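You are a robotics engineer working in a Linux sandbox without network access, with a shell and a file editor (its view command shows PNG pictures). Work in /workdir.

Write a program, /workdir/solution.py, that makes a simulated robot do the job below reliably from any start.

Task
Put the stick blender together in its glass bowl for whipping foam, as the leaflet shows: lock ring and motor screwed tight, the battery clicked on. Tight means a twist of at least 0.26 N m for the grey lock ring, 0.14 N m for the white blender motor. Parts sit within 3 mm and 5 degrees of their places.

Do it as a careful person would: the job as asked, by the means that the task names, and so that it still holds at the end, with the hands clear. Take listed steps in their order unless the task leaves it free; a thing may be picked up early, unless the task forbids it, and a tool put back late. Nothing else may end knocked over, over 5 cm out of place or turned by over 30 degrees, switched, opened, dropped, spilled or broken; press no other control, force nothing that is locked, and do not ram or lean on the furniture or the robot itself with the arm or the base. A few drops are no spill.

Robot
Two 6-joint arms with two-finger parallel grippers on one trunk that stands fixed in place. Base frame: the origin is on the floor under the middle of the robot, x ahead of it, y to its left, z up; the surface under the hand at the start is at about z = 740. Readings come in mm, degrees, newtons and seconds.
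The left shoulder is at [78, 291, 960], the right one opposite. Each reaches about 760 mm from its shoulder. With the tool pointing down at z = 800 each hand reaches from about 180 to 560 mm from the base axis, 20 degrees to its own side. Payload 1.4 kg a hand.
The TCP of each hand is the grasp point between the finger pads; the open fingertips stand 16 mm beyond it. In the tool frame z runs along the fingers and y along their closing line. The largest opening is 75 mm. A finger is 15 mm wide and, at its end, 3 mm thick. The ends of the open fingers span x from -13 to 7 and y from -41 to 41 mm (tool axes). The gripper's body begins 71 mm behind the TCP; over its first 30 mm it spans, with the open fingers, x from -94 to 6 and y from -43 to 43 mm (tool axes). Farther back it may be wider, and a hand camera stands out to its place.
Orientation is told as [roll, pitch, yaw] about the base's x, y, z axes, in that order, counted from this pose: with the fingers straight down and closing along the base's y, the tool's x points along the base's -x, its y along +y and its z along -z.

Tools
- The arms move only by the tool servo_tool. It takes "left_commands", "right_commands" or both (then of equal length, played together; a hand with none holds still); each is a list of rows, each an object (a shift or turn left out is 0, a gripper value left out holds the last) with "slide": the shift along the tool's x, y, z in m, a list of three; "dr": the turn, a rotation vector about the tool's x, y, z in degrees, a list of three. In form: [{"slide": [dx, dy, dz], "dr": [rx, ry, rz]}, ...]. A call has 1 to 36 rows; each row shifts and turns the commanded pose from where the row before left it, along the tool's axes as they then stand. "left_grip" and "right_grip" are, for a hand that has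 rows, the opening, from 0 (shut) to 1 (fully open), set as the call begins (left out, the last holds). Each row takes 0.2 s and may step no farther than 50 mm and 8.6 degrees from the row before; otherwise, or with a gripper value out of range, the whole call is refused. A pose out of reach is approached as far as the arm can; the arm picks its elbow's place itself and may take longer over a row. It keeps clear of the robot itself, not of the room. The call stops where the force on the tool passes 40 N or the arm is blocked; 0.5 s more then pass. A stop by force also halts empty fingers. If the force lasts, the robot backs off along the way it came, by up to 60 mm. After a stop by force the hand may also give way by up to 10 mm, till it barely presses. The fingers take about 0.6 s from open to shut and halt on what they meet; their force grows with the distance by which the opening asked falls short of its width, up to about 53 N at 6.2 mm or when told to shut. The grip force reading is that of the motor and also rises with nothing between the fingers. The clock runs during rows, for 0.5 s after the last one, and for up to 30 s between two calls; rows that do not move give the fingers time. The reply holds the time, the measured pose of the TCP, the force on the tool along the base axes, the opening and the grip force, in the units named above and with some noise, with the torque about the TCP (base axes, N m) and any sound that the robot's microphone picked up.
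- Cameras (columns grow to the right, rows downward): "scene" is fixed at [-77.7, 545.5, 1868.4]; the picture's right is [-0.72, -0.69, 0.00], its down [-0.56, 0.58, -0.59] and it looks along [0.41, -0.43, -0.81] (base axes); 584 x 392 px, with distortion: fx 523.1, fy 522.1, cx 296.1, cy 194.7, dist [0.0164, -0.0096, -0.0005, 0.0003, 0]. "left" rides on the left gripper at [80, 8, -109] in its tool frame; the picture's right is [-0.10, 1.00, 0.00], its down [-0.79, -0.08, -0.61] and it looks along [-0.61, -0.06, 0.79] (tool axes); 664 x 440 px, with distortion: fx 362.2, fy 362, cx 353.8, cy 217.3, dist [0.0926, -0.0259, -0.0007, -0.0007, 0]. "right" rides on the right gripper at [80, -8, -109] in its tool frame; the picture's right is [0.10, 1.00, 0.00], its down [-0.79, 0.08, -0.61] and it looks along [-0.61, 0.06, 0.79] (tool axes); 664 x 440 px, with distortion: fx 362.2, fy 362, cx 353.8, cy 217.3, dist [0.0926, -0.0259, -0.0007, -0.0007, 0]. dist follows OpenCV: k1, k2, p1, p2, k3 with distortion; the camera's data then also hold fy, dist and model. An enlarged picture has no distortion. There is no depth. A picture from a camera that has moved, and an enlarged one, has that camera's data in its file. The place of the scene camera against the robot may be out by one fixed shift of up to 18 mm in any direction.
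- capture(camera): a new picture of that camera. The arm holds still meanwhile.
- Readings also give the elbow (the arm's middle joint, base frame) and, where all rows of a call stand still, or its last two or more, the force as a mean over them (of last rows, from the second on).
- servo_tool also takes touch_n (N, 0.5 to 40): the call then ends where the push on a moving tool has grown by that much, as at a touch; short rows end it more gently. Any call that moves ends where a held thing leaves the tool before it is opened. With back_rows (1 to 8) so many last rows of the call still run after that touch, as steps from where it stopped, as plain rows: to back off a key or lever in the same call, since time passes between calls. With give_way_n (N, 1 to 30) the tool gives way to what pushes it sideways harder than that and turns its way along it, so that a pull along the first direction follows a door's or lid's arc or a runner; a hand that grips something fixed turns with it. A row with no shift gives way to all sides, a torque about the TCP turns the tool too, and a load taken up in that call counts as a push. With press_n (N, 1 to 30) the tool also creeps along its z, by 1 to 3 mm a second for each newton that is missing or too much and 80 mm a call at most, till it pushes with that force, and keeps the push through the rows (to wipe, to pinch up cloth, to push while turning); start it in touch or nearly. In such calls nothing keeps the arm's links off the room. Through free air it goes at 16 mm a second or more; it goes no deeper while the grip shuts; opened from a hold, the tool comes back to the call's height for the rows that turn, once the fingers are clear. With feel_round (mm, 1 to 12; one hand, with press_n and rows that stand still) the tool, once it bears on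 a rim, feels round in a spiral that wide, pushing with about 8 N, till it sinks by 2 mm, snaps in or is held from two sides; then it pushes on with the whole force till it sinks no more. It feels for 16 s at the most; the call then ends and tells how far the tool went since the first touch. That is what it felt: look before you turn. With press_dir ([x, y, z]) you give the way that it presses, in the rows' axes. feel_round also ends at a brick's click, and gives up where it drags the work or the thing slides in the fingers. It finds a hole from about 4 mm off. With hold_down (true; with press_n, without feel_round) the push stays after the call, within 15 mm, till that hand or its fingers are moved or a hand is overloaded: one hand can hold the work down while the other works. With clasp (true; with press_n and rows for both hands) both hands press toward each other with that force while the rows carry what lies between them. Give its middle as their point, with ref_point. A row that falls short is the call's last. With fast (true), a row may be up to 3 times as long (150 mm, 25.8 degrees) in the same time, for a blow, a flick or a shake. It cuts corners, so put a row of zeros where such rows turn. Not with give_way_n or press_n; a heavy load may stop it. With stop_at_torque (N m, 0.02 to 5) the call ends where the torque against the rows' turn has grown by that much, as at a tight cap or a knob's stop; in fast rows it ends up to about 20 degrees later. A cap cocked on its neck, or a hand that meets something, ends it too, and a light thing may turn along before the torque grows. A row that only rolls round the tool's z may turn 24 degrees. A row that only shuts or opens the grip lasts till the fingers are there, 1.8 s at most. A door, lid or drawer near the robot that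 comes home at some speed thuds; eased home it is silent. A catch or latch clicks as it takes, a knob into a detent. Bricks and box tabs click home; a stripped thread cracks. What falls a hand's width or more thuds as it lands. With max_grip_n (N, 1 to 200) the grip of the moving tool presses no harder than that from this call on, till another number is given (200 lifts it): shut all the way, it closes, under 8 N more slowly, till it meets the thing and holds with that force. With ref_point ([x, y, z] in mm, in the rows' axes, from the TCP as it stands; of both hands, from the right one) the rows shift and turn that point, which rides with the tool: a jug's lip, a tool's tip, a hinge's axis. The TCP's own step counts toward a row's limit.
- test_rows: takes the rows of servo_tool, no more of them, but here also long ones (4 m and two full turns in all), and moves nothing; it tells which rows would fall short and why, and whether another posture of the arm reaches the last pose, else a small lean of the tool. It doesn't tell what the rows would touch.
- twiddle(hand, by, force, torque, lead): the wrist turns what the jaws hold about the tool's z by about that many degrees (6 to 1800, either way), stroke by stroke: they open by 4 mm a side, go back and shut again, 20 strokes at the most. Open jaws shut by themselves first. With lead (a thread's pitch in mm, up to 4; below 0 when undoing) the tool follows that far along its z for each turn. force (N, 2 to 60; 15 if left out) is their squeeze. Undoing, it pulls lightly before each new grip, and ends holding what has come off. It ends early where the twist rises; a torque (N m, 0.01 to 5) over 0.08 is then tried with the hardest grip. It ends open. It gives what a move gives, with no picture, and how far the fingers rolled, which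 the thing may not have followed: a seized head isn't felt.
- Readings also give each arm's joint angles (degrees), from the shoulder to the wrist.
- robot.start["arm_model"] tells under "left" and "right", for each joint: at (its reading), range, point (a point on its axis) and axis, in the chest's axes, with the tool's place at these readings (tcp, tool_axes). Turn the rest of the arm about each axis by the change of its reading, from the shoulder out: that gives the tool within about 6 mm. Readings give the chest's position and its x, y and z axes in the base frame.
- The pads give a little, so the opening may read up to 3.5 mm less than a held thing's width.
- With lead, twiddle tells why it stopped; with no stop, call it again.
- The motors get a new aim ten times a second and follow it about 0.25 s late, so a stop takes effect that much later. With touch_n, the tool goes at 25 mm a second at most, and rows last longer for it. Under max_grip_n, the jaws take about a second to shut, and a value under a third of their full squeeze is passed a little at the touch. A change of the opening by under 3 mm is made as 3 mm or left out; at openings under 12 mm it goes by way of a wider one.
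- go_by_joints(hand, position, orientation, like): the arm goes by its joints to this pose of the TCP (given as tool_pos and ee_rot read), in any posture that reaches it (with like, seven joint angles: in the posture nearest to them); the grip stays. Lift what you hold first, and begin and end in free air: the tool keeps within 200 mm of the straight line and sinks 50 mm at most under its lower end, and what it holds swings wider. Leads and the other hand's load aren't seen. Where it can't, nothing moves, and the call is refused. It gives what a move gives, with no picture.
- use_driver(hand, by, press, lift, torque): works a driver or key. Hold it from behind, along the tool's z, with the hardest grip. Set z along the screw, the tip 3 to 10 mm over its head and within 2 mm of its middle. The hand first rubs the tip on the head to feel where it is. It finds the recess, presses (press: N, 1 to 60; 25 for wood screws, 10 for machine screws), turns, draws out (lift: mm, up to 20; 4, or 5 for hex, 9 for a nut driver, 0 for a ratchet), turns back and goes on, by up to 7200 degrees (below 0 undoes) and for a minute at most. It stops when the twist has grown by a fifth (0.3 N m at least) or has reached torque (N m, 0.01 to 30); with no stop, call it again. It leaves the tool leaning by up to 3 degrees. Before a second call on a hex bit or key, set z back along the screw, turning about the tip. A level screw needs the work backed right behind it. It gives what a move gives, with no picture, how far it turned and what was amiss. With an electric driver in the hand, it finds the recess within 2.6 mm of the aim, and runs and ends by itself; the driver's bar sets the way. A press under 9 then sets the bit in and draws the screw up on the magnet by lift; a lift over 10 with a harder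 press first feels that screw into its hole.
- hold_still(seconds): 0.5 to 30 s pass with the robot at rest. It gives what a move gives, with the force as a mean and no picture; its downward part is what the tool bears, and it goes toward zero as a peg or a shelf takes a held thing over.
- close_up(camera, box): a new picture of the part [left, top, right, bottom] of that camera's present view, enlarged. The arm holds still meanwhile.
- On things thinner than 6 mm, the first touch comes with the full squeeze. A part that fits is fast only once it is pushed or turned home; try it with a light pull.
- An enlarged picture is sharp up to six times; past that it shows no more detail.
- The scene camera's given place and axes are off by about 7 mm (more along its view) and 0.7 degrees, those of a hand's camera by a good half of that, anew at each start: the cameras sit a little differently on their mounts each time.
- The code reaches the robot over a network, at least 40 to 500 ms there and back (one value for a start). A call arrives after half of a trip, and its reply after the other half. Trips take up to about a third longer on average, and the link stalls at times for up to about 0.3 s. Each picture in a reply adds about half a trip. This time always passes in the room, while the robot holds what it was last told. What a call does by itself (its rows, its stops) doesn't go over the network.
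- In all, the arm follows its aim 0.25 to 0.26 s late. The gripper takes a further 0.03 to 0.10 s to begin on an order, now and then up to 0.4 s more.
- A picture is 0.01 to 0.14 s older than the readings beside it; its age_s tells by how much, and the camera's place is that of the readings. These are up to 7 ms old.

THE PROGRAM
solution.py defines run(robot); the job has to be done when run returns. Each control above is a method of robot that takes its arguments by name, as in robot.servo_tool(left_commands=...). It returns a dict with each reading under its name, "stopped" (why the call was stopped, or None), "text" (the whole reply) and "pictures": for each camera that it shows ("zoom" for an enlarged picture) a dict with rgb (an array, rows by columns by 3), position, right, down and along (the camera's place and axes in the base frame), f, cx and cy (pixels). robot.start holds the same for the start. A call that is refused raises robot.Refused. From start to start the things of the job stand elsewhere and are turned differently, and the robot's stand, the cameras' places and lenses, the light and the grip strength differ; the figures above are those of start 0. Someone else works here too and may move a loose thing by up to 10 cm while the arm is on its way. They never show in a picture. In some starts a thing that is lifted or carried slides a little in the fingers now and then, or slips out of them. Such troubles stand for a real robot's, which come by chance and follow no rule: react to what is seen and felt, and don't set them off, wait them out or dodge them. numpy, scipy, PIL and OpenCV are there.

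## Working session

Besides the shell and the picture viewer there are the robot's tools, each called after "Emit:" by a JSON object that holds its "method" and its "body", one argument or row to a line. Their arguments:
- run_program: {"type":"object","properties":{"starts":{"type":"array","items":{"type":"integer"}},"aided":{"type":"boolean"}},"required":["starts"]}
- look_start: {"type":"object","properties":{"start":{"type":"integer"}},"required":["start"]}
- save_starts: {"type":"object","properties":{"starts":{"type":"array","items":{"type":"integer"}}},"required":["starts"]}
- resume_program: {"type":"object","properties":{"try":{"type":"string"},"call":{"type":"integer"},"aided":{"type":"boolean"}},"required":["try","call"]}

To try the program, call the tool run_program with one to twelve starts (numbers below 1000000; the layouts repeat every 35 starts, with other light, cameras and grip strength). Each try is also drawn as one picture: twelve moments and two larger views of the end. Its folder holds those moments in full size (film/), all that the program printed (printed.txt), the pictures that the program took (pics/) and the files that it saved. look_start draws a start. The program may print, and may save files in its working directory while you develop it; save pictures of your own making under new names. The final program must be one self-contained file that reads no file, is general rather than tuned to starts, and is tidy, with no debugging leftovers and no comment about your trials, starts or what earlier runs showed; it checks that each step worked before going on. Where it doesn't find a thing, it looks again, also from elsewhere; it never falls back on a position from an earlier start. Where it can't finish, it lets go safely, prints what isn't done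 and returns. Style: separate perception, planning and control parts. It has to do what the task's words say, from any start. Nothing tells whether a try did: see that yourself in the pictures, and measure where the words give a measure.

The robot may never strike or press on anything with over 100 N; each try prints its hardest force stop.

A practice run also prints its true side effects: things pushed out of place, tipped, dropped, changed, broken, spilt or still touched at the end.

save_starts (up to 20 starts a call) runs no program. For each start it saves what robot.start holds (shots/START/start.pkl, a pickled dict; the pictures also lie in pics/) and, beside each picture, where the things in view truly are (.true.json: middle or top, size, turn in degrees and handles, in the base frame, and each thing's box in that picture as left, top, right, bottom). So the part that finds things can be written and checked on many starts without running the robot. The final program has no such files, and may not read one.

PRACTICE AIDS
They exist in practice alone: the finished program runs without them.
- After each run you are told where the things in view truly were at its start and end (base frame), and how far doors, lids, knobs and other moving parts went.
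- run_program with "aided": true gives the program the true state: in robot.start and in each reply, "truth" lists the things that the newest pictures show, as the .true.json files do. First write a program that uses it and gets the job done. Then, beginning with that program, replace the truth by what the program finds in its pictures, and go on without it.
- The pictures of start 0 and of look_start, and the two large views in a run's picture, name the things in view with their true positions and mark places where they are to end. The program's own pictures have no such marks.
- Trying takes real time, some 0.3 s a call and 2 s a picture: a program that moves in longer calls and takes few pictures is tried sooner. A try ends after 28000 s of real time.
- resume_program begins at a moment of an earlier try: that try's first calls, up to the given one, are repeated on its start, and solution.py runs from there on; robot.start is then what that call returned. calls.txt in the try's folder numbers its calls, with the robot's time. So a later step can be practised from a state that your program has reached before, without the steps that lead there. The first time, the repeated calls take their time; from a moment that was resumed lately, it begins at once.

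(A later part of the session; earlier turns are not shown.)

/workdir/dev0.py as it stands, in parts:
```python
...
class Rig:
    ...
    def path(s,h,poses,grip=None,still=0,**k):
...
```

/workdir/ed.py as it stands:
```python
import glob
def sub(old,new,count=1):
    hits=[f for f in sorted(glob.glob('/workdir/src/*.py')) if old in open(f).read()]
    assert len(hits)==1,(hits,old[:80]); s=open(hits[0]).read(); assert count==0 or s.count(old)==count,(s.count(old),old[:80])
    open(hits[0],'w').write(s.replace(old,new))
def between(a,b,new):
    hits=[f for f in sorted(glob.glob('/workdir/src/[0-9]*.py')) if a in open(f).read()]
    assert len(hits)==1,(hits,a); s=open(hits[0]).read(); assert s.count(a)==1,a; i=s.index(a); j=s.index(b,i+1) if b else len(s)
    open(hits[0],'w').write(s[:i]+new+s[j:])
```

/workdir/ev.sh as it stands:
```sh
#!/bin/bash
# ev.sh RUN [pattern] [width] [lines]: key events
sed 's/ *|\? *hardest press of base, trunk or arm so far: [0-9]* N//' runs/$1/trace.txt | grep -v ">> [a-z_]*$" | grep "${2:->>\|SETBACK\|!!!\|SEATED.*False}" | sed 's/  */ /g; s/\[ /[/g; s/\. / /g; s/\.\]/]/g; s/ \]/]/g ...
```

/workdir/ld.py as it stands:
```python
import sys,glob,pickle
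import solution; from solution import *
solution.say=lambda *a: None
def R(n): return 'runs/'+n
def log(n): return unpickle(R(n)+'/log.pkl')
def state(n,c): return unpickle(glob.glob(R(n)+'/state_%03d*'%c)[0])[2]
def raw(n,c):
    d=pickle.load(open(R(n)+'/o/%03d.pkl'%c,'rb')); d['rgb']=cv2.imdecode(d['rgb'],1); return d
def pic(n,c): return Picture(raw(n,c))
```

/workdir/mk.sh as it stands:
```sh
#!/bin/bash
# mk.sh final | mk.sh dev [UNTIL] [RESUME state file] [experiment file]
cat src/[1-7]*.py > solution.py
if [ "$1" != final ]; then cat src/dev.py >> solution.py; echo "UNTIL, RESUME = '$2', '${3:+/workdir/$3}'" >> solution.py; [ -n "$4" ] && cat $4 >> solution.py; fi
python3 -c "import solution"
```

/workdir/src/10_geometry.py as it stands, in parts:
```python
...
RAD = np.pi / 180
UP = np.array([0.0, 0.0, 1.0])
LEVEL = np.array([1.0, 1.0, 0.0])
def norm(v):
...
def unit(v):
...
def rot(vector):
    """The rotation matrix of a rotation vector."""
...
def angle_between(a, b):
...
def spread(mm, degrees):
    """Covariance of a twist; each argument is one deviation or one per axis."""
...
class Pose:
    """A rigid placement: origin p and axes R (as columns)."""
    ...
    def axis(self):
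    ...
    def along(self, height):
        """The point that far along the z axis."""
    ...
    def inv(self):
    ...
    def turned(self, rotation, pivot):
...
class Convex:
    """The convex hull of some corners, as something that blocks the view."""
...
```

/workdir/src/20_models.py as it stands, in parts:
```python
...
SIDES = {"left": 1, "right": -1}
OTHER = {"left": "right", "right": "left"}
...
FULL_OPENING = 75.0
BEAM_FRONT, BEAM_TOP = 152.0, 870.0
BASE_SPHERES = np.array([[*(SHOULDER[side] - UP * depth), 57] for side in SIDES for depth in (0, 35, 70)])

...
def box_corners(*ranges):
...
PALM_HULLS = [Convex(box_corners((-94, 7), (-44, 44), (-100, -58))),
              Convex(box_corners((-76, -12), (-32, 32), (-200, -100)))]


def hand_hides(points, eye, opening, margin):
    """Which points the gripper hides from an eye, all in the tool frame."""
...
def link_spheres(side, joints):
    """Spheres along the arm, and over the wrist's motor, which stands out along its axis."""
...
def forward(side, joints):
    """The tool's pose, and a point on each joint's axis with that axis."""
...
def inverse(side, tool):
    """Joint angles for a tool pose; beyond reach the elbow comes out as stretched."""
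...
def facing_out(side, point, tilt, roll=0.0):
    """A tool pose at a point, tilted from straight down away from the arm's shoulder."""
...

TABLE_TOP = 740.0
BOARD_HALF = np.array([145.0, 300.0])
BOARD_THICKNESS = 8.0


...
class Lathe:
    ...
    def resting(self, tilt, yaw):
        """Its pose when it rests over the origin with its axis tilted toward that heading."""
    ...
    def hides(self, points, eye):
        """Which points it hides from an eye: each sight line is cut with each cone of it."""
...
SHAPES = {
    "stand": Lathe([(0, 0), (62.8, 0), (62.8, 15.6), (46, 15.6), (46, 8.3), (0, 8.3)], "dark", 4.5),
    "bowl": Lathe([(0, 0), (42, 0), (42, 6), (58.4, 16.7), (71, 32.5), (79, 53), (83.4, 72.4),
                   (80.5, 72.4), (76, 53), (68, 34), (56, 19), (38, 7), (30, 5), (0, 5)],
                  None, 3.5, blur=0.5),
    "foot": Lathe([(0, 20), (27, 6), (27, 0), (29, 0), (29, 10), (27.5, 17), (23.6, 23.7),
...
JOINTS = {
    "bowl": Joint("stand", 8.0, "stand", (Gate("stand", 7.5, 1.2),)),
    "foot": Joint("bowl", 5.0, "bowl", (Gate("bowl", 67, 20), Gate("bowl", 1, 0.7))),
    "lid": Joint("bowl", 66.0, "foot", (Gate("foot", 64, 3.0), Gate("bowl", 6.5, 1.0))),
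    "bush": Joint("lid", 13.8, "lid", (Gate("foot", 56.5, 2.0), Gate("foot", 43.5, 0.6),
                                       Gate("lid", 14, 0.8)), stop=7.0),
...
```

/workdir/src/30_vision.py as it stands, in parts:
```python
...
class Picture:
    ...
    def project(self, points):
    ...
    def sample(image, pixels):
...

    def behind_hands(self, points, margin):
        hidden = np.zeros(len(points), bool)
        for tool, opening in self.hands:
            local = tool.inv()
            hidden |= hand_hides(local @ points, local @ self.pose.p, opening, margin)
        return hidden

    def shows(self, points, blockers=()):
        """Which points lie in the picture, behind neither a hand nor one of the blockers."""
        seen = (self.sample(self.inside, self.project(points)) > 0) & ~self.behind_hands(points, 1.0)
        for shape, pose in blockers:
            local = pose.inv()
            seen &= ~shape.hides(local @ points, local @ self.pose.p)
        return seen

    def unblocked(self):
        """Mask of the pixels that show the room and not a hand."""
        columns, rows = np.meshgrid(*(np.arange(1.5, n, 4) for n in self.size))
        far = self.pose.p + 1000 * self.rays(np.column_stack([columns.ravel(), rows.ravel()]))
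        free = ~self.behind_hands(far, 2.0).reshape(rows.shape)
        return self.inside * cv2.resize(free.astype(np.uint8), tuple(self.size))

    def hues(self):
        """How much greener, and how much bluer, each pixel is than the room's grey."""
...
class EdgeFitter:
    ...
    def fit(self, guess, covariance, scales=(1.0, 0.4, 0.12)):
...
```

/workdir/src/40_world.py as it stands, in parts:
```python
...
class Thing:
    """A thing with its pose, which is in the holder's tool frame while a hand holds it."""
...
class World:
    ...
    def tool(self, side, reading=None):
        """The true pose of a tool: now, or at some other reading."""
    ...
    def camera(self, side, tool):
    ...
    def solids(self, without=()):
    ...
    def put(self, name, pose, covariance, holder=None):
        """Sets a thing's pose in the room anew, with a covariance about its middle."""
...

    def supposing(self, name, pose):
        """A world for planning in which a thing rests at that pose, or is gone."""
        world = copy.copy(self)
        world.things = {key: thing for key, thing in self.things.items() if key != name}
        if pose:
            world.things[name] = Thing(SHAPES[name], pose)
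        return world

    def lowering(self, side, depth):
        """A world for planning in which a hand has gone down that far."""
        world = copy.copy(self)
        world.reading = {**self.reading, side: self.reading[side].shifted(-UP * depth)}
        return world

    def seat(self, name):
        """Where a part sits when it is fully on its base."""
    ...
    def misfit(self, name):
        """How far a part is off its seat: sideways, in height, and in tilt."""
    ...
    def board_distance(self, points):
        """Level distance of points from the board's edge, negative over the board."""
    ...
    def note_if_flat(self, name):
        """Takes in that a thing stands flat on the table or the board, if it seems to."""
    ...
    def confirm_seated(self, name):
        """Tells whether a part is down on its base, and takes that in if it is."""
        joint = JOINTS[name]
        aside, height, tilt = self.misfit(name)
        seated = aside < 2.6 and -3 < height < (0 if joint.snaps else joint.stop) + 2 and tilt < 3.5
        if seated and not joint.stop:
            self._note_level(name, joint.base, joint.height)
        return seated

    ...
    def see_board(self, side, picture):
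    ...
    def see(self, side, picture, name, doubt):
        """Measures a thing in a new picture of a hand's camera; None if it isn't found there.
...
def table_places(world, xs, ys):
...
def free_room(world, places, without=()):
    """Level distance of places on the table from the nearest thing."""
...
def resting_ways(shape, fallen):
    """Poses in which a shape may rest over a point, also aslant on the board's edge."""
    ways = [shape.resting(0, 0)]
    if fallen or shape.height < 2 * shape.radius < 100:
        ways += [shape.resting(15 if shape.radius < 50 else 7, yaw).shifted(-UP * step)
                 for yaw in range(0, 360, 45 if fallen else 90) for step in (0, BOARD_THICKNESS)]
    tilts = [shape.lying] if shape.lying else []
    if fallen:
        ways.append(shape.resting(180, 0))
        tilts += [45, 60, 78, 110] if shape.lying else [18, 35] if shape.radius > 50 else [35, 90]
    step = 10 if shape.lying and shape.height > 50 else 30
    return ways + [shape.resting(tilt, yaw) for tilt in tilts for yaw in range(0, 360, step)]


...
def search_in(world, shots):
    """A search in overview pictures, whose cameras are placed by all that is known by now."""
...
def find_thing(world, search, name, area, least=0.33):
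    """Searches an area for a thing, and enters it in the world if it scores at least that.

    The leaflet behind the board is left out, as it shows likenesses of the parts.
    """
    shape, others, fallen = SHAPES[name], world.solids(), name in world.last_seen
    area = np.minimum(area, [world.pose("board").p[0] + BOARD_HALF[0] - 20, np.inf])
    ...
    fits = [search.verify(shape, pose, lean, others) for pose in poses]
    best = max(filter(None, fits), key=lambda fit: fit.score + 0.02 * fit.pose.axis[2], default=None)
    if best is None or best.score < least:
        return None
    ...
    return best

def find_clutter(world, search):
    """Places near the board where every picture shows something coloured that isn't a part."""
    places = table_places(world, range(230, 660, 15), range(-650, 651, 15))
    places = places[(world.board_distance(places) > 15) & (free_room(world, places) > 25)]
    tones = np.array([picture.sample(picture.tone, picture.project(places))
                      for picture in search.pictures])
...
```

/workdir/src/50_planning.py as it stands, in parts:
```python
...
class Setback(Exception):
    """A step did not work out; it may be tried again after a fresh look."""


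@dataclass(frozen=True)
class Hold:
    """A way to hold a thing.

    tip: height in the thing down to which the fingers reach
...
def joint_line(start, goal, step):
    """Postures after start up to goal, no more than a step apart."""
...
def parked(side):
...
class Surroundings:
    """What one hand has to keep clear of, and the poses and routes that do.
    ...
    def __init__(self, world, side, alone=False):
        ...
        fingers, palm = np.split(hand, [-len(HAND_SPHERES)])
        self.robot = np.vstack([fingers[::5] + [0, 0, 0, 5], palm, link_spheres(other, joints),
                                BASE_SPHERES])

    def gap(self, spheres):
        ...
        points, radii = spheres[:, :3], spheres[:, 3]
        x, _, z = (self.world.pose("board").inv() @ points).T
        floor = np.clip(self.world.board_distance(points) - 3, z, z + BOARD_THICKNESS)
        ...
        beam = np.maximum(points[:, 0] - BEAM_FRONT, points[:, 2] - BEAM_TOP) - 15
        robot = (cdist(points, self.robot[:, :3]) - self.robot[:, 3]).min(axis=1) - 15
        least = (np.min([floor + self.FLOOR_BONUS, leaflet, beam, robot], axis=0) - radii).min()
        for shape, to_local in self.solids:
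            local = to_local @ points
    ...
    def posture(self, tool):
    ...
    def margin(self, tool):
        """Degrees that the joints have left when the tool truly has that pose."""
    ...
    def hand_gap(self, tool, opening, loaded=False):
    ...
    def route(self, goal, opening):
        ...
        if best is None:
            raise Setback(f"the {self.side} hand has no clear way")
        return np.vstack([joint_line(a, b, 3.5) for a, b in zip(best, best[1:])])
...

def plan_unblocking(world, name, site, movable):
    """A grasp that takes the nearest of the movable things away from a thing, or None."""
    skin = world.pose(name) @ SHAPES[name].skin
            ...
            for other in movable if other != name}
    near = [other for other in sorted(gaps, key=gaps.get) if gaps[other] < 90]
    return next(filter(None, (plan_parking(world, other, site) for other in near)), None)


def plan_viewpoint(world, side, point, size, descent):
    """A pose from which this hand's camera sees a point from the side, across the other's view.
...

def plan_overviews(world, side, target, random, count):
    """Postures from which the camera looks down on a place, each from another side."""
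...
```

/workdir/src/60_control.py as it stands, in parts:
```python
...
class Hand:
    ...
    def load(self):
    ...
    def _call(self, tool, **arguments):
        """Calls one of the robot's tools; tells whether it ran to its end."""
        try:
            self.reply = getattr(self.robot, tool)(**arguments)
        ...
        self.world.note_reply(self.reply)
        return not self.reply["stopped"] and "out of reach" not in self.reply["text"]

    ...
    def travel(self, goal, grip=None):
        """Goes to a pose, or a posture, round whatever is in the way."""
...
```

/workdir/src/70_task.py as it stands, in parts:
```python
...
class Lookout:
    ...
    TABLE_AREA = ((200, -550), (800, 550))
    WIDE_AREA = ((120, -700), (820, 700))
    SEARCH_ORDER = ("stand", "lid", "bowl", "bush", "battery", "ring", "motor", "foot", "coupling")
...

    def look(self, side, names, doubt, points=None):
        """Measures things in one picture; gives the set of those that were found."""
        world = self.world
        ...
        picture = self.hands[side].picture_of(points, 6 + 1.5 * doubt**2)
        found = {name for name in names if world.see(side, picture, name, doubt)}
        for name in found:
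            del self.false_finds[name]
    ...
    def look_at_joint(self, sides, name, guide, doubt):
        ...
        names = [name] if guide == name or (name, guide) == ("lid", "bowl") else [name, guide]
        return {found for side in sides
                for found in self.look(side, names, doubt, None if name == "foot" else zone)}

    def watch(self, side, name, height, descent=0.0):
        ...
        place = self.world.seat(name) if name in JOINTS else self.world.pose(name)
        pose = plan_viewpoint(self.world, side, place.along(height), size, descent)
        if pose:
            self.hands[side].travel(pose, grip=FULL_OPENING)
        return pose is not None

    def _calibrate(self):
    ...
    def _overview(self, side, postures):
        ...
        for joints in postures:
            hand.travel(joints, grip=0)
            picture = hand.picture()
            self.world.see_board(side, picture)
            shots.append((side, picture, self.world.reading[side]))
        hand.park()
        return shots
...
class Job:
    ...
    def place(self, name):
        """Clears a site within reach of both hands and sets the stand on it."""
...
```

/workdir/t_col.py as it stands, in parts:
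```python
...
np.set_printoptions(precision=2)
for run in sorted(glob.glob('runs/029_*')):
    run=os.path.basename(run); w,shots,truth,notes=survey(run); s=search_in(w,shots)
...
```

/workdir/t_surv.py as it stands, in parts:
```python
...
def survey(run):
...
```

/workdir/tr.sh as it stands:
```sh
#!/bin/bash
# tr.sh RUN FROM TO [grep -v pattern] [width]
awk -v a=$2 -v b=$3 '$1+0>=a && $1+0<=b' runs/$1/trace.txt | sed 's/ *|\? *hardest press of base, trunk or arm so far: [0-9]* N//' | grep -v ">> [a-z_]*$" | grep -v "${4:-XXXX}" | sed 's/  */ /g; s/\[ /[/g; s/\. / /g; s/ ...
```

```bash
cd /workdir; ./tr.sh 028_start1 262 277 "settle\|reach" 140; echo; ./tr.sh 028_start5 347 372 "settle\|reach" 140; echo;  ./tr.sh 028_start1 478 484 "settle\|reach" 140
```

```text
262 see l bush ok 0.92 /0.54 moved [0.2 0.1 -0.1] 0.2 err [1.4 -1.3 -0.7] tilt 0.4/0
262 see l lid ok 0.59,0.71* /0.43 moved [-0.2 0 -1] 1.7 err [1.7 -0.9 -1.8] tilt 0.2/0
262 SEATED bush True [0.5 1.2 0.5] true [0 1 9] 0
262 STEP mount_ring
262 plan ring left 5 0 merit 27.8 [-16 35 111 17 4 -15] to [264.7 -4 836.5] 1.1s
264 r park.travel 64 [248 -420 1012] miss [0.2 0.6 0.8 0.2 -0.2 0.4] F [1 -1 1] Mz -0.02 w 74.9
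265 l take.travel 24 [428 193 808] miss [-0.1 0.6 -0.2 0.3 0 0.2] F [-1 1 1] Mz -0.06 w 74.5
266 see l ring ok 0.86 /1.00 moved [0.1 0.4 1.8] 2.3 err [5.7 0.7 -1.9] tilt 15.6/15
267 l take.move 3 [432 192 789] miss [0.5 -0.3 -0.6 0 -0.2 -0.1] F [-3 1 1] Mz -0.03 w 74.5
268 see l ring ok 0.85 /1.00 moved [0.2 -0.3 -0] 0.1 err [5.9 0.4 -1.9] tilt 15.7/15
272 l take.grip 1 [435 192 765] miss [1.1 -0.1 -0.5 0.3 -0.1 0.1] F [0 0 4] Mz 0.00 w 57.7
273 l lift.move 3 [436 193 777] miss [1.8 0.6 -0.9 0.2 -0.2 0.3] F [0 -1 -2] Mz 0.02 w 57.7
274 l lift.move 5 [431 193 811] miss [1.3 0.7 0 0.2 -0.1 0.1] F [0 0 -2] Mz -0.01 w 57.7
275 see l ring ok 0.80 /0.92 moved [-0.6 -0.1 0.2] 0.2 err [6.5 0 -0.8] tilt 15.7/15
276 l carry_over.travel 26 [263 -5 922] miss [-1.4 -0.4 -1.2 0 0.3 -0.1] F [0 0 0] Mz 0.05 w 57.7
276 SETBACK the right hand has no clear way
276 STEP recover

347 r park.travel 32 [244 -428 1008] miss [-0.3 1.2 -1.5 0.2 0.2 -0.1] F [0 0 -2] Mz -0.05 w 74.7
347 SEATED ring True [1.3 -0.3 0.1] true [0 0 12] 0
347 STEP mount_coupling
347 plan coupling right 12 0 merit 26.3 [7 47 86 45 0 7] to [296.3 -38.5 876] 1.0s
348 r take.travel 24 [455 -249 820] miss [0.1 0.1 -0.7 -0.1 -0.1 -0.2] F [-3 0 -0] Mz 0.05 w 74.7
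349 see r coupling ok 0.86 /1.00 moved [1.7 1.5 -0.6] 1.5 err [4.4 0.4 -0.5] tilt 0.7/0
350 r take.move 4 [457 -248 799] miss [-0.1 -0.5 -0.3 -0.4 -0.1 -0.3] F [-3 -2 1] Mz 0.01 w 35.6
351 see r coupling ok 0.88 /1.00 moved [-0.1 0.3 -0] 0.0 err [4.4 0.8 -1] tilt 0.0/0
354 r take.grip 1 [457 -248 774] miss [0 -0.6 -0.9 -0.3 -0.1 -0.4] F [2 0 3] Mz -0.02 w 14.3
355 r lift.move 3 [457 -248 786] miss [-0.8 -0.7 -0.8 -0.3 0.2 -0.4] F [0 -1 -2] Mz -0.05 w 14.3
356 r lift.move 5 [456 -248 819] miss [-1.3 -0.9 -1 -0.3 0.1 -0.4] F [0 0 -1] Mz -0.02 w 14.3
357 see r coupling ok 0.82 /0.58 moved [0.2 0.2 0.3] 0.5 err [4.4 0.1 -1] tilt 0.4/0
358 r carry_over.travel 29 [296 -37 931] miss [-0.4 1.4 0.1 0.1 0 0.1] F [0 1 1] Mz -0.02 w 14.3
358 SETBACK the left hand has no clear way
358 STEP recover
359 r carry_over.travel 30 [490 -322 801] miss [-0.1 -2.1 -1 -0.4 -0.3 -0.3] F [0 0 1] Mz 0.00 w 14.3
360 see r coupling ok 0.84 /0.59 moved [0 0 0] 0.1 err [5 -1.2 -2] tilt 0.5/1
362 r set_down.move 3 [490 -321 767] miss [0.6 -0.6 0.3 -0.4 -0.1 0] F [0 0 2] Mz 0.01 w 14.3
363 r set_down.move 4 [490 -321 765] miss [0.3 -1 -1.5 -0.4 0 -0.1] F [2 0 8] Mz -0.01 w 14.3
364 r release.grip 1 [492 -322 763] miss [2.1 -1.7 -3.8 -0.4 -0.4 -0.1] F [1 0 2] Mz 0.05 w 30.4
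365 r rise.move 8 [489 -320 825] miss [-0.3 -0.3 -1.7 -0.5 0 -0.2] F [1 1 -1] Mz 0.02 w 30.4
366 see r coupling ok 0.87 /1.00 moved [0.8 0.2 0.5] 0.6 err [6.1 0.1 -2.1] tilt 0.6/0
367 r park.travel 27 [243 -428 1010] miss [-0.4 1.1 0.4 0.1 0.1 0.4] F [2 0 -0] Mz -0.01 w 30.4
367 STEP mount_coupling
367 plan coupling right 12 0 merit 26.3 [-3 57 69 54 0 -2] to [296.3 -38.6 876] 0.9s
368 r take.travel 27 [490 -322 811] miss [-0.8 -1.4 -0.6 -0.2 0 0.7] F [-4 0 0] Mz 0.06 w 75.0
369 see r coupling FAIL 0.06,0.06,0.08,0.06 /1.00 moved [0 0 0] 0.0
369 SETBACK the coupling is not where it was
369 STEP recover
370 r withdraw.relax 1 [489 -323 811] miss [-0.7 -0.4 -0.4 0 0.1 0] F [3 0 -0] Mz 0.01 w 75.0
371 r rise.move 6 [490 -322 856] miss [0 -0.1 -1.1 0 -0.1 0] F [1 0 -1] Mz -0.02 w 75.0
372 r park.travel 27 [243 -428 1010] miss [0.1 1.5 -0.4 0.2 -0.2 -1] F [1 -1 1] Mz -0.04 w 75.0

478 r _pass_gate.peck 9 [265 -4 923] miss [-0.5 0.4 -0.1 0 0.4 -0.1] F [0 0 -2] Mz 0.05 w 48.0
479 see l motor ok 0.76 /0.37 moved [0.3 0 -0.2] 0.1 err [3.6 0.5 -0.5] tilt 0.5/0
479 see l foot ok 0.84 /0.23 moved [0.5 0.3 0.4] 0.4 err [4 0.3 -1.5] tilt 0.2/0
479 GATE motor 13 calls 7 [0.9 8.4 0.5]
480 r mount.move 4 [266 -4 919] miss [-0.1 0.3 -1 0 0.5 -0.1] F [-2 -3 9] Mz -0.05 w 48.0
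481 r release.grip 1 [264 -7 914] miss [-2 -2.5 -6.2 -0.7 1 -0.1] F [-1 -1 3] Mz -0.04 w 62.0
482 r rise.move 8 [266 -2 981] miss [0.3 2.4 1.5 0.6 0.1 0] F [1 0 -2] Mz 0.01 w 62.0
483 see l motor ok 0.79 /0.46 moved [0.8 -0.6 0.1] 0.8 err [4.3 -0.2 -0.8] tilt 0.8/0
483 see l ring ok 0.84 /0.64 moved [-0.1 -0.1 0] 0.1 err [3 0.8 -0.1] tilt 0.2/0
484 see r motor ok 0.58,0.72* /0.22 moved [2 11.2 -2.5] 0.9 err [6.4 11 -3.4] tilt 1.1/0
484 see r ring FAIL -,-,- moved [0 0 0] 0.0
484 SEATED motor False [11.2 2.6 1.1] true [0 0 111] 0
484 SETBACK the motor does not sit right
484 STEP recover
```

```bash
cd /workdir; python3 mos.py 3 600 runs/028_start1/o/{126,127,153}.jpg; cat > t_r.py <<'E'
from ld import *
import time
for run,c,call,side,name in (('028_start1',276,276,'right','ring'),('028_start5',358,358,'left','coupling')):
    j=state(run,c); w=j.world; g=JOINTS[name].gates
    pose=plan_viewpoint(w,side,w.seat(name).along(np.mean([x.height for x in g])),65,w.misfit(name)[1]-JOINTS[name].stop)
    room=Surroundings(w,side); q=room.posture(pose); print(q.round(),pose.p.round(),forward(side,q)[1][2:5].round().tolist(),'%.0f'%room.hand_gap(pose,75),inverse(OTHER[side],w.reading[OTHER[side]]).round())
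    print([int(room.hand_gap(w.tool(side,forward(side,x)[0]),75)) for x in joint_line(parked(side),q,4)])
E
python3 t_r.py
```

```text
[102.  -3. 105.  77. -42.  95.] [ 86. -37. 996.] [[58.0, -293.0, 1224.0], [4.0, -46.0, 1230.0], [4.0, -45.0, 1156.0]] 66 [-58.  31.  78.  74.  -2.  44.]
[82, 82, 82, 82, 83, 83, 83, 83, 83, 83, 79, 67, 56, 44, 32, 21, 10, -1, -11, -23, -34, -46, -63, -81, -88, -78, -72, -63, -58, -47, -33, -18, -3, 10, 21, 33, 45, 56, 66]
[-87. -20. 138.  30.  45. -88.] [153.   6. 958.] [[57.0, 369.0, 1209.0], [68.0, 125.0, 1146.0], [69.0, 86.0, 1083.0]] 39 [ 52.  27.  82.  74.  -1. -46.]
[81, 81, 80, 80, 80, 80, 80, 80, 80, 80, 80, 79, 79, 79, 74, 58, 43, 29, 17, 7, 0, -2, -2, -7, -17, -22, -20, -19, -24, -20, -20, -16, -2, 11, 26, 39, 39]
```

View /workdir/v/a.jpg

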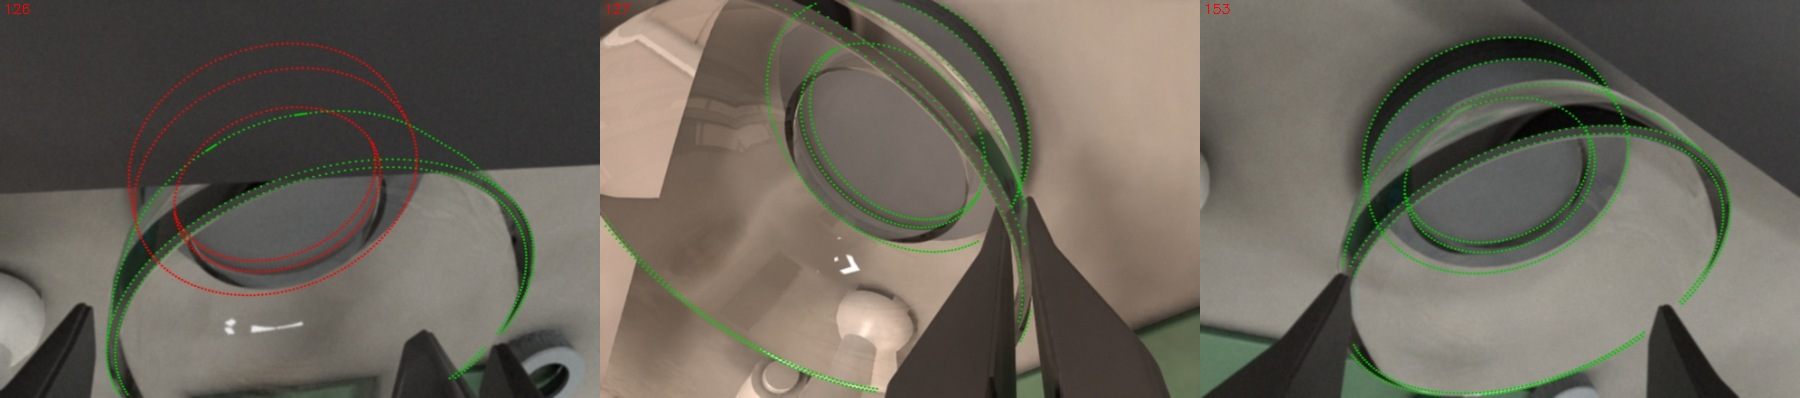

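```bash
cd /workdir; python3 - <<'E'
from ed import *
sub('''BEAM_FRONT, BEAM_TOP = 152.0, 870.0
''','''BEAM_FRONT, BEAM_TOP, RIGHT_WALL = 152.0, 870.0, -640.0
''')
sub('''              Convex(box_corners((-76, -12), (-32, 32), (-200, -100)))]
''','''              Convex(box_corners((-76, -12), (-32, 32), (-200, -100)))]
BEAM = Convex(box_corners((-150, BEAM_FRONT), (-420, 420), (740, BEAM_TOP)))
''')
sub('''    def behind_hands(self, points, margin):
        hidden = np.zeros(len(points), bool)''','''    def behind_robot(self, points, margin):
        hidden = BEAM.hides(points, self.pose.p, margin)''')
sub("self.behind_hands(","self.behind_robot(",0)
sub("show the room and not a hand","show the room and not the robot")
between('def plan_viewpoint(','def plan_overviews(','''def plan_viewpoints(world, side, point, size, descent):
    """Yields poses from which this hand's camera sees a point from the side, the best first.

    They look across the other hand's view, and leave that hand free to go down by descent.
    """
    other = OTHER[side]
    rooms = [Surroundings(world.lowering(other, share * descent), side) for share in (0, 1, 0.5)]
    other_sight = unit((point - world.camera(other, world.tool(other)).p) * LEVEL)
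    options, chosen = [], []
    for tilt, swerve, roll, distance in itertools.product(
            (25, 40, 55, 70), range(-60, 61, 15), (0, -40, 40, -80, 80), (60, 90, 125, 165, 220)):
        tool = facing_out(side, point, tilt, roll).turned(rot(UP * swerve), point)
        tool = tool @ Pose([0.4 * distance - 35, 0, -distance])
        sight = point - world.camera(side, tool).p
        across = abs(np.cross(other_sight, unit(sight * LEVEL))[2])
        dip = angle_between(sight, UP) - 90
        merit = (2 * across - abs(dip - 25) / 25 - abs(norm(sight) - 2.6 * size) / 100
                 - abs(roll) / 400 - max(abs(swerve), 2 * swerve * SIDES[side]) / 80)
        options.append((merit, tool))
    worker = world.lowering(other, descent / 2).tool(other).inv()
    for _, tool in sorted(options, key=lambda option: -option[0]):
        eye = world.camera(side, tool).p
        if (rooms[0].margin(tool) > 5 and all(norm(eye - tried) > 70 for tried in chosen)
                and not BEAM.hides(point[None] - [0.7 * size, 0, 15], eye, 0)[0]
                and not hand_hides(worker @ point[None] + [0, 0, 8], worker @ eye, FULL_OPENING, 0)[0]
                and all(room.hand_gap(tool, FULL_OPENING) > 22 for room in rooms)):
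            chosen.append(eye)
            yield tool


''')
sub('''        pose = plan_viewpoint(self.world, side, place.along(height), size, descent)
        if pose:
            self.hands[side].travel(pose, grip=FULL_OPENING)
        return pose is not None
''','''        poses = plan_viewpoints(self.world, side, place.along(height), size, descent)
        for pose in itertools.islice(poses, 5):
            with contextlib.suppress(NoWay):
                self.hands[side].travel(pose, grip=FULL_OPENING)
                return True
        return False
''')
sub('''after a fresh look."""

''','''after a fresh look."""


class NoWay(Setback):
    """No clear route was found, so nothing has moved."""

''')
sub('''raise Setback(f"the {self.side} hand has no clear way")''','''raise NoWay(f"the {self.side} hand has no clear way")''')
sub('''            hand.travel(joints, grip=0)
            picture = hand.picture()
            self.world.see_board(side, picture)
            shots.append((side, picture, self.world.reading[side]))
''','''            with contextlib.suppress(NoWay):
                hand.travel(joints, grip=0)
                picture = hand.picture()
                self.world.see_board(side, picture)
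                shots.append((side, picture, self.world.reading[side]))
''')
sub('''    def look(self, side, names, doubt, points=None):
        """Measures things in one picture; gives the set of those that were found."""''','''    def look(self, side, names, doubt, points=None, known=()):
        """Measures things in one picture; gives the set of those that were found.

        The known ones have just been seen from elsewhere, so they are only measured more closely.
        """''')
sub('''        found = {name for name in names if world.see(side, picture, name, doubt)}''','''        found = {name for name in names
                 if world.see(side, picture, name, 1 if name in known else doubt)}''')
sub('''        return {found for side in sides
                for found in self.look(side, names, doubt, None if name == "foot" else zone)}
''','''        found = set()
        for side in sides:
            found |= self.look(side, names, doubt, None if name == "foot" else zone, found)
        if "stand" in found:
            self.world.note_if_flat("stand")
        return found
''')
sub('''        seated = aside < 2.6 and -3 < height < (0 if joint.snaps else joint.stop) + 2 and tilt < 3.5''','''        seated = (aside < 2.6 and -3 < height < (0 if joint.snaps else joint.stop) + 2
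                  and tilt < min(3.5, 3.2 / SHAPES[name].radius / RAD))''')
sub('''        """Calls one of the robot's tools; tells whether it ran to its end."""
        try:''','''        """Calls one of the robot's tools; tells whether it ran to its end without a hitch."""
        hitches = ["out of reach"] + ["leant on"] * ("leant on" not in self.reply["text"])
        try:''')
sub('''and "out of reach" not in self.reply["text"]''','''and not any(hitch in self.reply["text"] for hitch in hitches)''')
E
./mk.sh dev; sed -i 's/pose=plan_viewpoint(\(.*\))$/pose=next(plan_viewpoints(\1))/' t_r.py; python3 t_r.py; python3 -c "
import pickle; s=pickle.load(open('shots/0/start.pkl','rb')); print(s.keys(), repr(s['text'][:80]))"; ./ev.sh 028_start2 "FIND\|SETB" 120 30 | tail -n +10; ls runs/028_start2/find*
```

```text
[ 65. -50. 135.  52.  -7.  50.] [ 139. -126. 1004.] [[-18.0, -465.0, 1130.0], [84.0, -248.0, 1210.0], [106.0, -203.0, 1155.0]] 33 [-58.  31.  78.  74.  -2.  44.]
[82, 81, 81, 80, 80, 80, 79, 79, 77, 74, 71, 68, 63, 53, 44, 35, 26, 18, 11, 5, 1, 0, 2, 7, 11, 9, 11, 14, 19, 25, 32]
[-73. -37. 150.  19.  25. -61.] [170.  42. 958.] [[20.0, 434.0, 1170.0], [91.0, 195.0, 1130.0], [107.0, 142.0, 1081.0]] 37 [ 52.  27.  82.  74.  -1. -46.]
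[80, 80, 80, 79, 76, 73, 71, 68, 67, 65, 64, 63, 63, 63, 64, 65, 66, 56, 44, 33, 22, 11, 3, -1, -2, 0, 0, -6, -13, -11, 0, 10, 24, 36]
dict_keys(['stopped', 'text', 'time_s', 'left_tool_pos', 'left_ee_rot', 'left_ft_force', 'left_moment', 'left_gripper_width', 'left_gripper_force', 'left_joint angles', 'left_elbow', 'right_tool_pos', 'right_ee_rot', 'right_ft_force', 'right_moment', 'right_gripper_width', 'right_gripper_force', 'right_joint angles', 'right_elbow', 'chest position', 'chest axes', 'pictures', 'arm_model']) 'time_s: 0.0\nleft_tool_pos: [292.3, 165.1, 1003.1]\nleft_ee_rot: [0.1, -0.5, -0.4]'
53 SETBACK the right hand was stopped
73 SETBACK the stand slipped out of the hand
74 SETBACK the right hand was stopped
93 FIND stand 0.62 [634.2 -15.6 756.5] tilt 179 true [624, -23, 756] 0 2s
140 SETBACK no hand can get at the stand
159 FIND stand None true [624, -23, 756] 0 2s
201 FIND stand 0.48 [815.4 690 767.6] tilt 17 true [624, -23, 756] 0 !!! 15s
201 SETBACK no hand can get at the stand
201 FIND stand None 0s
241 FIND stand 0.68 [627.2 -18.3 760.3] tilt 180 true [624, -23, 756] 0 15s
244 SETBACK the motor is not where it was
262 FIND motor None true [296, 508, 24] 91 10s
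306 FIND motor 0.40 [790.4 -26.8 793.7] tilt 40 true [296, 508, 24] 91 !!! 77s
306 SETBACK no hand can get at the stand
runs/028_start2/find_038_stand.pkl
runs/028_start2/find_093_stand.pkl
runs/028_start2/find_159_stand.pkl
runs/028_start2/find_201_stand.pkl
runs/028_start2/find_241_stand.pkl
runs/028_start2/find_262_motor.pkl
runs/028_start2/find_306_motor.pkl
```

```bash
cd /workdir; python3 - <<'E'
from t_surv import *
def top(run):
    w,shots,truth,notes=survey(run); s=search_in(w,shots)
    X,Y=np.meshgrid(np.arange(950,50,-2.5),np.arange(900,-900,-2.5),indexing='ij'); P=np.stack([X,Y,0*X+740],-1); out=np.zeros(P.shape,np.uint8); best=np.full(X.shape,1e9)
    for p in s.pictures:
        Q=P.reshape(-1,3); u=p.project(P); ok=(p.sample(p.unblocked(),u)>0)&((P-p.pose.p)@p.pose.axis>1); d=norm(P-p.pose.p); ok&=d<best; best[ok]=d[ok]
        out[ok]=(np.exp(p.sample(p.tone,u))-30).clip(0,255)[ok][:,::-1]
    for y in range(-800,801,200): cv2.putText(out,str(y),(int((900-y)/2.5)-2,12),0,0.4,(0,0,255)); out[:,int((900-y)/2.5)][::6]=(0,0,255)
    for x in range(200,901,200): cv2.putText(out,str(x),(0,int((950-x)/2.5)),0,0.4,(0,0,255)); out[int((950-x)/2.5)][::6]=(0,0,255)
    return out
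cv2.imwrite('v/a.jpg',np.vstack([np.hstack([top('029_start%d'%k) for k in ks]) for ks in ((22,42),(0,44))]))
E
```

```text
(no output)
```

View /workdir/v/a.jpg

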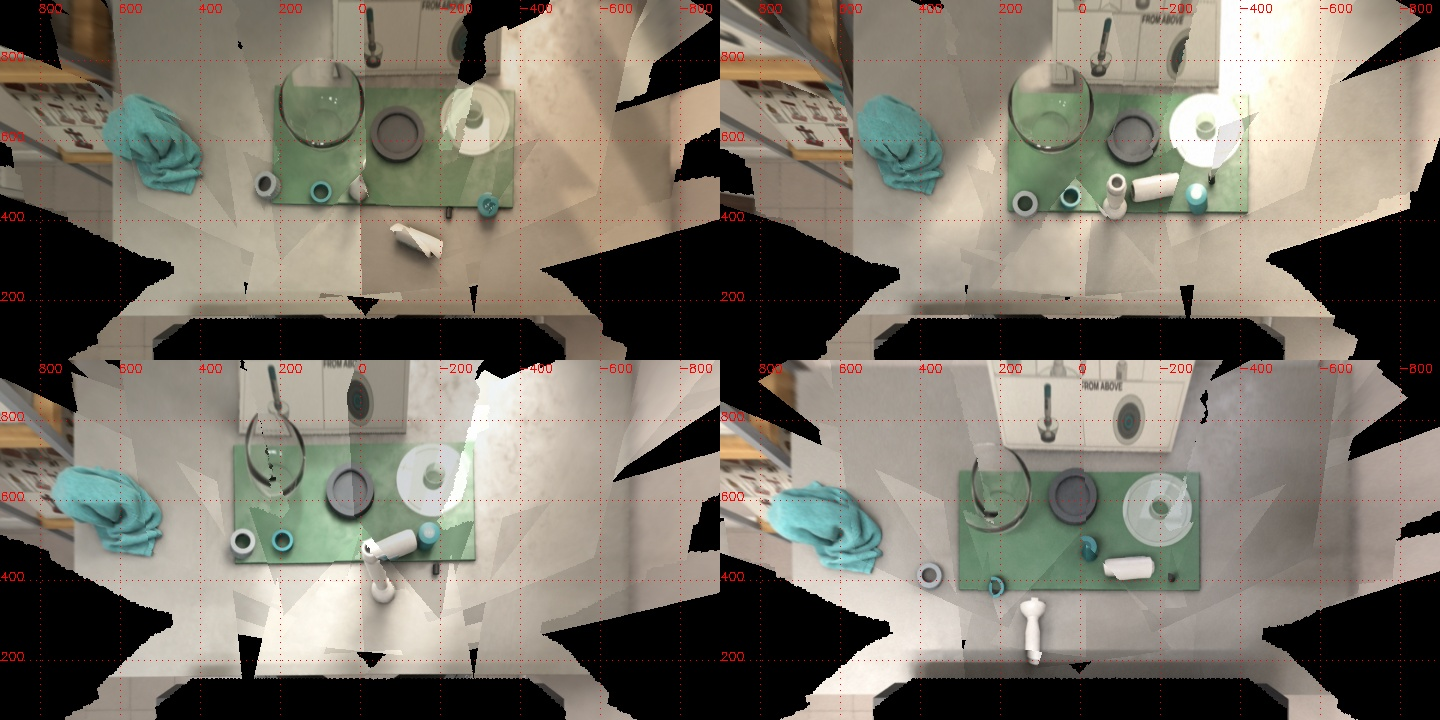

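```bash
cd /workdir; python3 - <<'E'
from ed import *
sub('''BEAM_FRONT, BEAM_TOP, RIGHT_WALL = 152.0, 870.0, -640.0
''','''BEAM_FRONT, BEAM_TOP = 152.0, 870.0
''')
sub('''TABLE_TOP = 740.0
''','''TABLE_TOP = 740.0
CLUTTER_TOP = 850.0
BOARD_TO_WALL = 680.0
''')
sub('''        x, _, z = (self.world.pose("board").inv() @ points).T''','''        x, y, z = (self.world.pose("board").inv() @ points).T''')
sub('''        robot = (cdist(points, self.robot[:, :3]) - self.robot[:, 3]).min(axis=1) - 15
        least = (np.min([floor + self.FLOOR_BONUS, leaflet, beam, robot], axis=0) - radii).min()
''','''        rest = (cdist(points, self.spheres[:, :3]) - self.spheres[:, 3]).min(axis=1) - 15
        gaps = [floor + self.FLOOR_BONUS, leaflet, y + BOARD_TO_WALL, beam, rest]
        least = (np.min(gaps, axis=0) - radii).min()
''')
sub('''        self.robot = np.vstack([fingers[::5] + [0, 0, 0, 5], palm, link_spheres(other, joints),
                                BASE_SPHERES])''','''        clutter = [[x, y, z, 0] for x, y, _ in world.clutter[::3]
                   for z in np.arange(CLUTTER_TOP - 15, TABLE_TOP, -35)]
        self.spheres = np.vstack([fingers[::5] + [0, 0, 0, 5], palm, link_spheres(other, joints),
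                                  BASE_SPHERES, *clutter])''')
between('''    tones = np.array([picture.sample(''',None,'''    places = places[places[:, 0] < world.pose("board").p[0] + BOARD_HALF[0]]
    seen, odd = np.zeros((2, len(places)), int)
    for picture in search.pictures:
        green, blue = (picture.sample(hue, picture.project(places)) for hue in picture.hues())
        shown = picture.shows(places, world.solids())
        seen += shown
        odd += shown & (np.hypot(green, blue / 2) > 0.2)
    return places[(odd == seen) & (seen > 1)]

''')
sub("range(230, 660, 15), range(-650, 651, 15)","range(230, 720, 15), range(-650, 651, 15)")
sub("(world.board_distance(places) > 15) & (free_room(world, places) > 25)","(world.board_distance(places) > 25) & (free_room(world, places) > 35)")
sub('''        ways.append(shape.resting(180, 0))
''','''        ways += [shape.resting(180, 0)] * squat
''')
sub('''    ways = [shape.resting(0, 0)]
    if fallen or shape.height < 2 * shape.radius < 100:''','''    ways, squat = [shape.resting(0, 0)], bool(shape.height < 2 * shape.radius < 100)
    if fallen or squat:''')
sub("fit.score + 0.02 * fit.pose.axis[2]","fit.score + 0.03 * fit.pose.axis[2]")
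sub("WIDE_AREA = ((120, -700), (820, 700))","WIDE_AREA = ((150, -650), (800, 650))")
sub('''def plan_unblocking(world, name, site, movable):
    """A grasp that takes the nearest of the movable things away from a thing, or None."""''','''def plan_unblocking(world, name, site, movable):
    """A grasp that takes away a movable thing which keeps the hands from a thing, or None."""''')
sub('''    near = [other for other in sorted(gaps, key=gaps.get) if gaps[other] < 90]
    return next(filter(None, (plan_parking(world, other, site) for other in near)), None)
''','''    near = [other for other in sorted(gaps, key=gaps.get)[:3] if gaps[other] < 120]
    for gone in [[other] for other in near] + [near] * (len(near) > 1):
        if plan_parking(world.without(gone), name, site):
            for grasp in filter(None, (plan_parking(world, other, site) for other in gone)):
                return grasp
    return None
''')
between('''    def supposing(self, name, pose):''','''    def lowering(''','''    def without(self, names):
        """A world for planning from which some things are gone."""
        world = copy.copy(self)
        world.things = {name: thing for name, thing in self.things.items() if name not in names}
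        return world

    def supposing(self, name, pose):
        """A world for planning in which a thing rests at that pose."""
        world = self.without([name])
        world.things[name] = Thing(SHAPES[name], pose)
        return world

''')
E
./mk.sh dev; cat t_plan.py; python3 - <<'E'
from t_surv import *
for run in sorted(glob.glob('runs/029_*')):
    w,shots,truth,notes=survey(os.path.basename(run)); s=search_in(w,shots)
    for n in SHAPES: w.put(n,Pose(np.array(truth[n]['centre'])-SHAPES[n].middle),spread(1,1))
    c=find_clutter(w,s); print(len(c),c.min(0)[:2],c.max(0)[:2],end=' | ')
E
```

```text
# offline planner test on true layouts (lying things point along yaw+90 or -90)
import sys,pickle,time
from solution import *
import solution
from tab import T
from vis0 import short
def world_of(s,sg=1):
    start=pickle.load(open(f'shots/{s}/start.pkl','rb'))
    w=World(start); tr={short(k):t for k,t in T[s].items()}
    if 'board' not in tr or any(n not in tr for n in SHAPES): return None
    w.put('board',Pose(np.array(tr['board']['centre'])+[0,0,4],rot(UP*((tr['board']['yaw']+180)%180-90))),spread(1,1))
    for n,sh in SHAPES.items():
        t=tr[n]; Rm=rot(UP*(t['yaw']+90*sg if t['tilt']>45 else 180))@rot([0,t['tilt'],0]); p=Pose(np.array(t['centre'])-Rm@sh.middle,Rm)
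        w.put(n,right_way_round(w,sh,p) if n=='coupling' else p,spread(1,1))
    for h in SIDES: w.reading[h]=forward(h,parked(h))[0]
    return w
if __name__=='__main__':
  solution.say=lambda *a: None
  for s in map(int,sys.argv[1:]):
    w=world_of(abs(s),1 if s>=0 else -1); t0=time.time()
    if not w: continue
    site=choose_site(w); o='%d %s'%(s,site[:2])
    def do(g,tag=''):
        global o; o+=' |%s%s %s%d %.0f'%(tag,g.name[:2],g.side[0],g.hold.lean,g.merit)+('' if not tag else '@%d,%d%s'%(*g.goal.pose.p[:2],'L'*int(g.goal.pose.axis[2]<.5))); w.put(g.name,g.goal.pose,spread(1,1))
    for k in range(4):
        B=in_the_way(w,site)
        if not B: break
        g=next(filter(None,(plan_parking(w,n,site) for n in B)),None) or plan_unblocking(w,B[0],site,JOINTS)
        if g: do(g,'*')
        else: o+=' BLOCKED'; break
    for i,n in enumerate(SHAPES):
        J=JOINTS.get(n); goal=Goal(w.seat(n).shifted(UP*J.stop),J.gates[0].height+20-J.stop) if J else Goal(Pose(site))
        for k in range(4):
            g=solution.plan_grasp(w,n,[goal]) or plan_parking(w,n,site,goal) or plan_unblocking(w,n,site,list(SHAPES)[i:])
            if not g: o+=' |%s NONE!!'%n; break
            do(g,'' if g.goal is goal else '*')
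            if g.goal is goal: break
        w.put(n,w.seat(n) if J else Pose(site),spread(1,1))
    print(o,'%.0fs'%(time.time()-t0),flush=True)
56 [470. 505.] [620. 640.] | 134 [470. 400.] [680. 580.] | 139 [470. 400.] [680. 625.] | 97 [470. 460.] [680. 595.] | 63 [425. 505.] [590. 640.] | 67 [425. 505.] [590. 640.] | 84 [425. 505.] [620. 640.] | 110 [470. 460.] [680. 640.] | 135 [485. 355.] [695. 550.] | 141 [470. 415.] [680. 625.] | 97 [425. 505.] [620. 640.] | 105 [425. 460.] [620. 640.] | 
```

```bash
cd /workdir; python3 - <<'E'
s=open('t_plan.py').read()
s=s.replace("global o; o+=' |%s%s %s%d %.0f'%(tag,g.name[:2],g.side[0],g.hold.lean,g.merit)+('' if not tag else '@%d,%d%s'%(*g.goal.pose.p[:2],'L'*int(g.goal.pose.axis[2]<.5)));","global o; o+=(' |%s%s %s%d %.0f'%(tag,g.name[:2],g.side[0],g.hold.lean,g.merit)+('' if not tag else '@%d,%d%s'%(*g.goal.pose.p[:2],'L'*int(g.goal.pose.axis[2]<.5))))*bool(tag or g.merit<13);")
s=s.replace("    for h in SIDES: w.reading","    w.clutter=table_places(w,range(-110,100,15),range(490,640,15))+w.pose('board').p*LEVEL\n    for h in SIDES: w.reading")
open('t_plan.py','w').write(s)
E
export OMP_NUM_THREADS=1; (python3 t_plan.py $(seq 0 17) > /tmp/a.txt &  python3 t_plan.py $(seq 18 34) > /tmp/b.txt; wait); cat /tmp/a.txt /tmp/b.txt | sed 's/  */ /g; s/\.//g'
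```

```text
0 [290 -35] |*fo r0 34@330,-320 12s
1 [265 0] |*mo r-75 24@336,-393L 23s
2 [280 -30] |*fo r90 22@337,-404L 14s
3 [290 -40] |*fo r0 34@290,-340 15s
4 [290 -40] |*mo r90 23@336,-393L 20s
5 [295 -40] |*mo r90 23@336,-393L |*fo r90 22@495,-445L 37s
6 [295 -40] 11s
7 [280 -30] 12s
8 [295 -40] |*mo r-65 25@310,-340 15s
9 [295 -40] |*mo r80 23@311,-413L 21s
10 [285 -40] 14s
12 [295 -40] |*mo r-45 30@330,-320 18s
13 [295 -40] |*fo l-75 21@330,320 12s
14 [295 -40] |*fo l-55 28@270,320 |*mo r60 27@330,-340 19s
16 [265 -40] |*mo r-55 29@330,-340 17s
17 [275 -25] 12s
18 [290 -50] |*mo r70 27@330,-360 17s
19 [295 -40] |*mo l-45 30@290,360 17s
22 [265 10] 11s
23 [295 -40] |*fo r80 4@310,-340 12s
24 [270 -45] 11s
25 [285 -65] |*mo l60 29@310,-360 17s
26 [295 -40] 10s
27 [270 -80] |*fo l80 26@310,-340 13s
28 [280 -50] |*fo r0 34@330,-340 14s
29 [295 -40] |*fo r0 34@270,-400 13s
30 [285 -35] |*co r-75 14@312,-331L 25s
31 [265 0] 13s
33 [275 -25] 15s
34 [295 -40] 12s
```

```bash
cd /workdir; ./mk.sh dev
```

```text
(no output)
```

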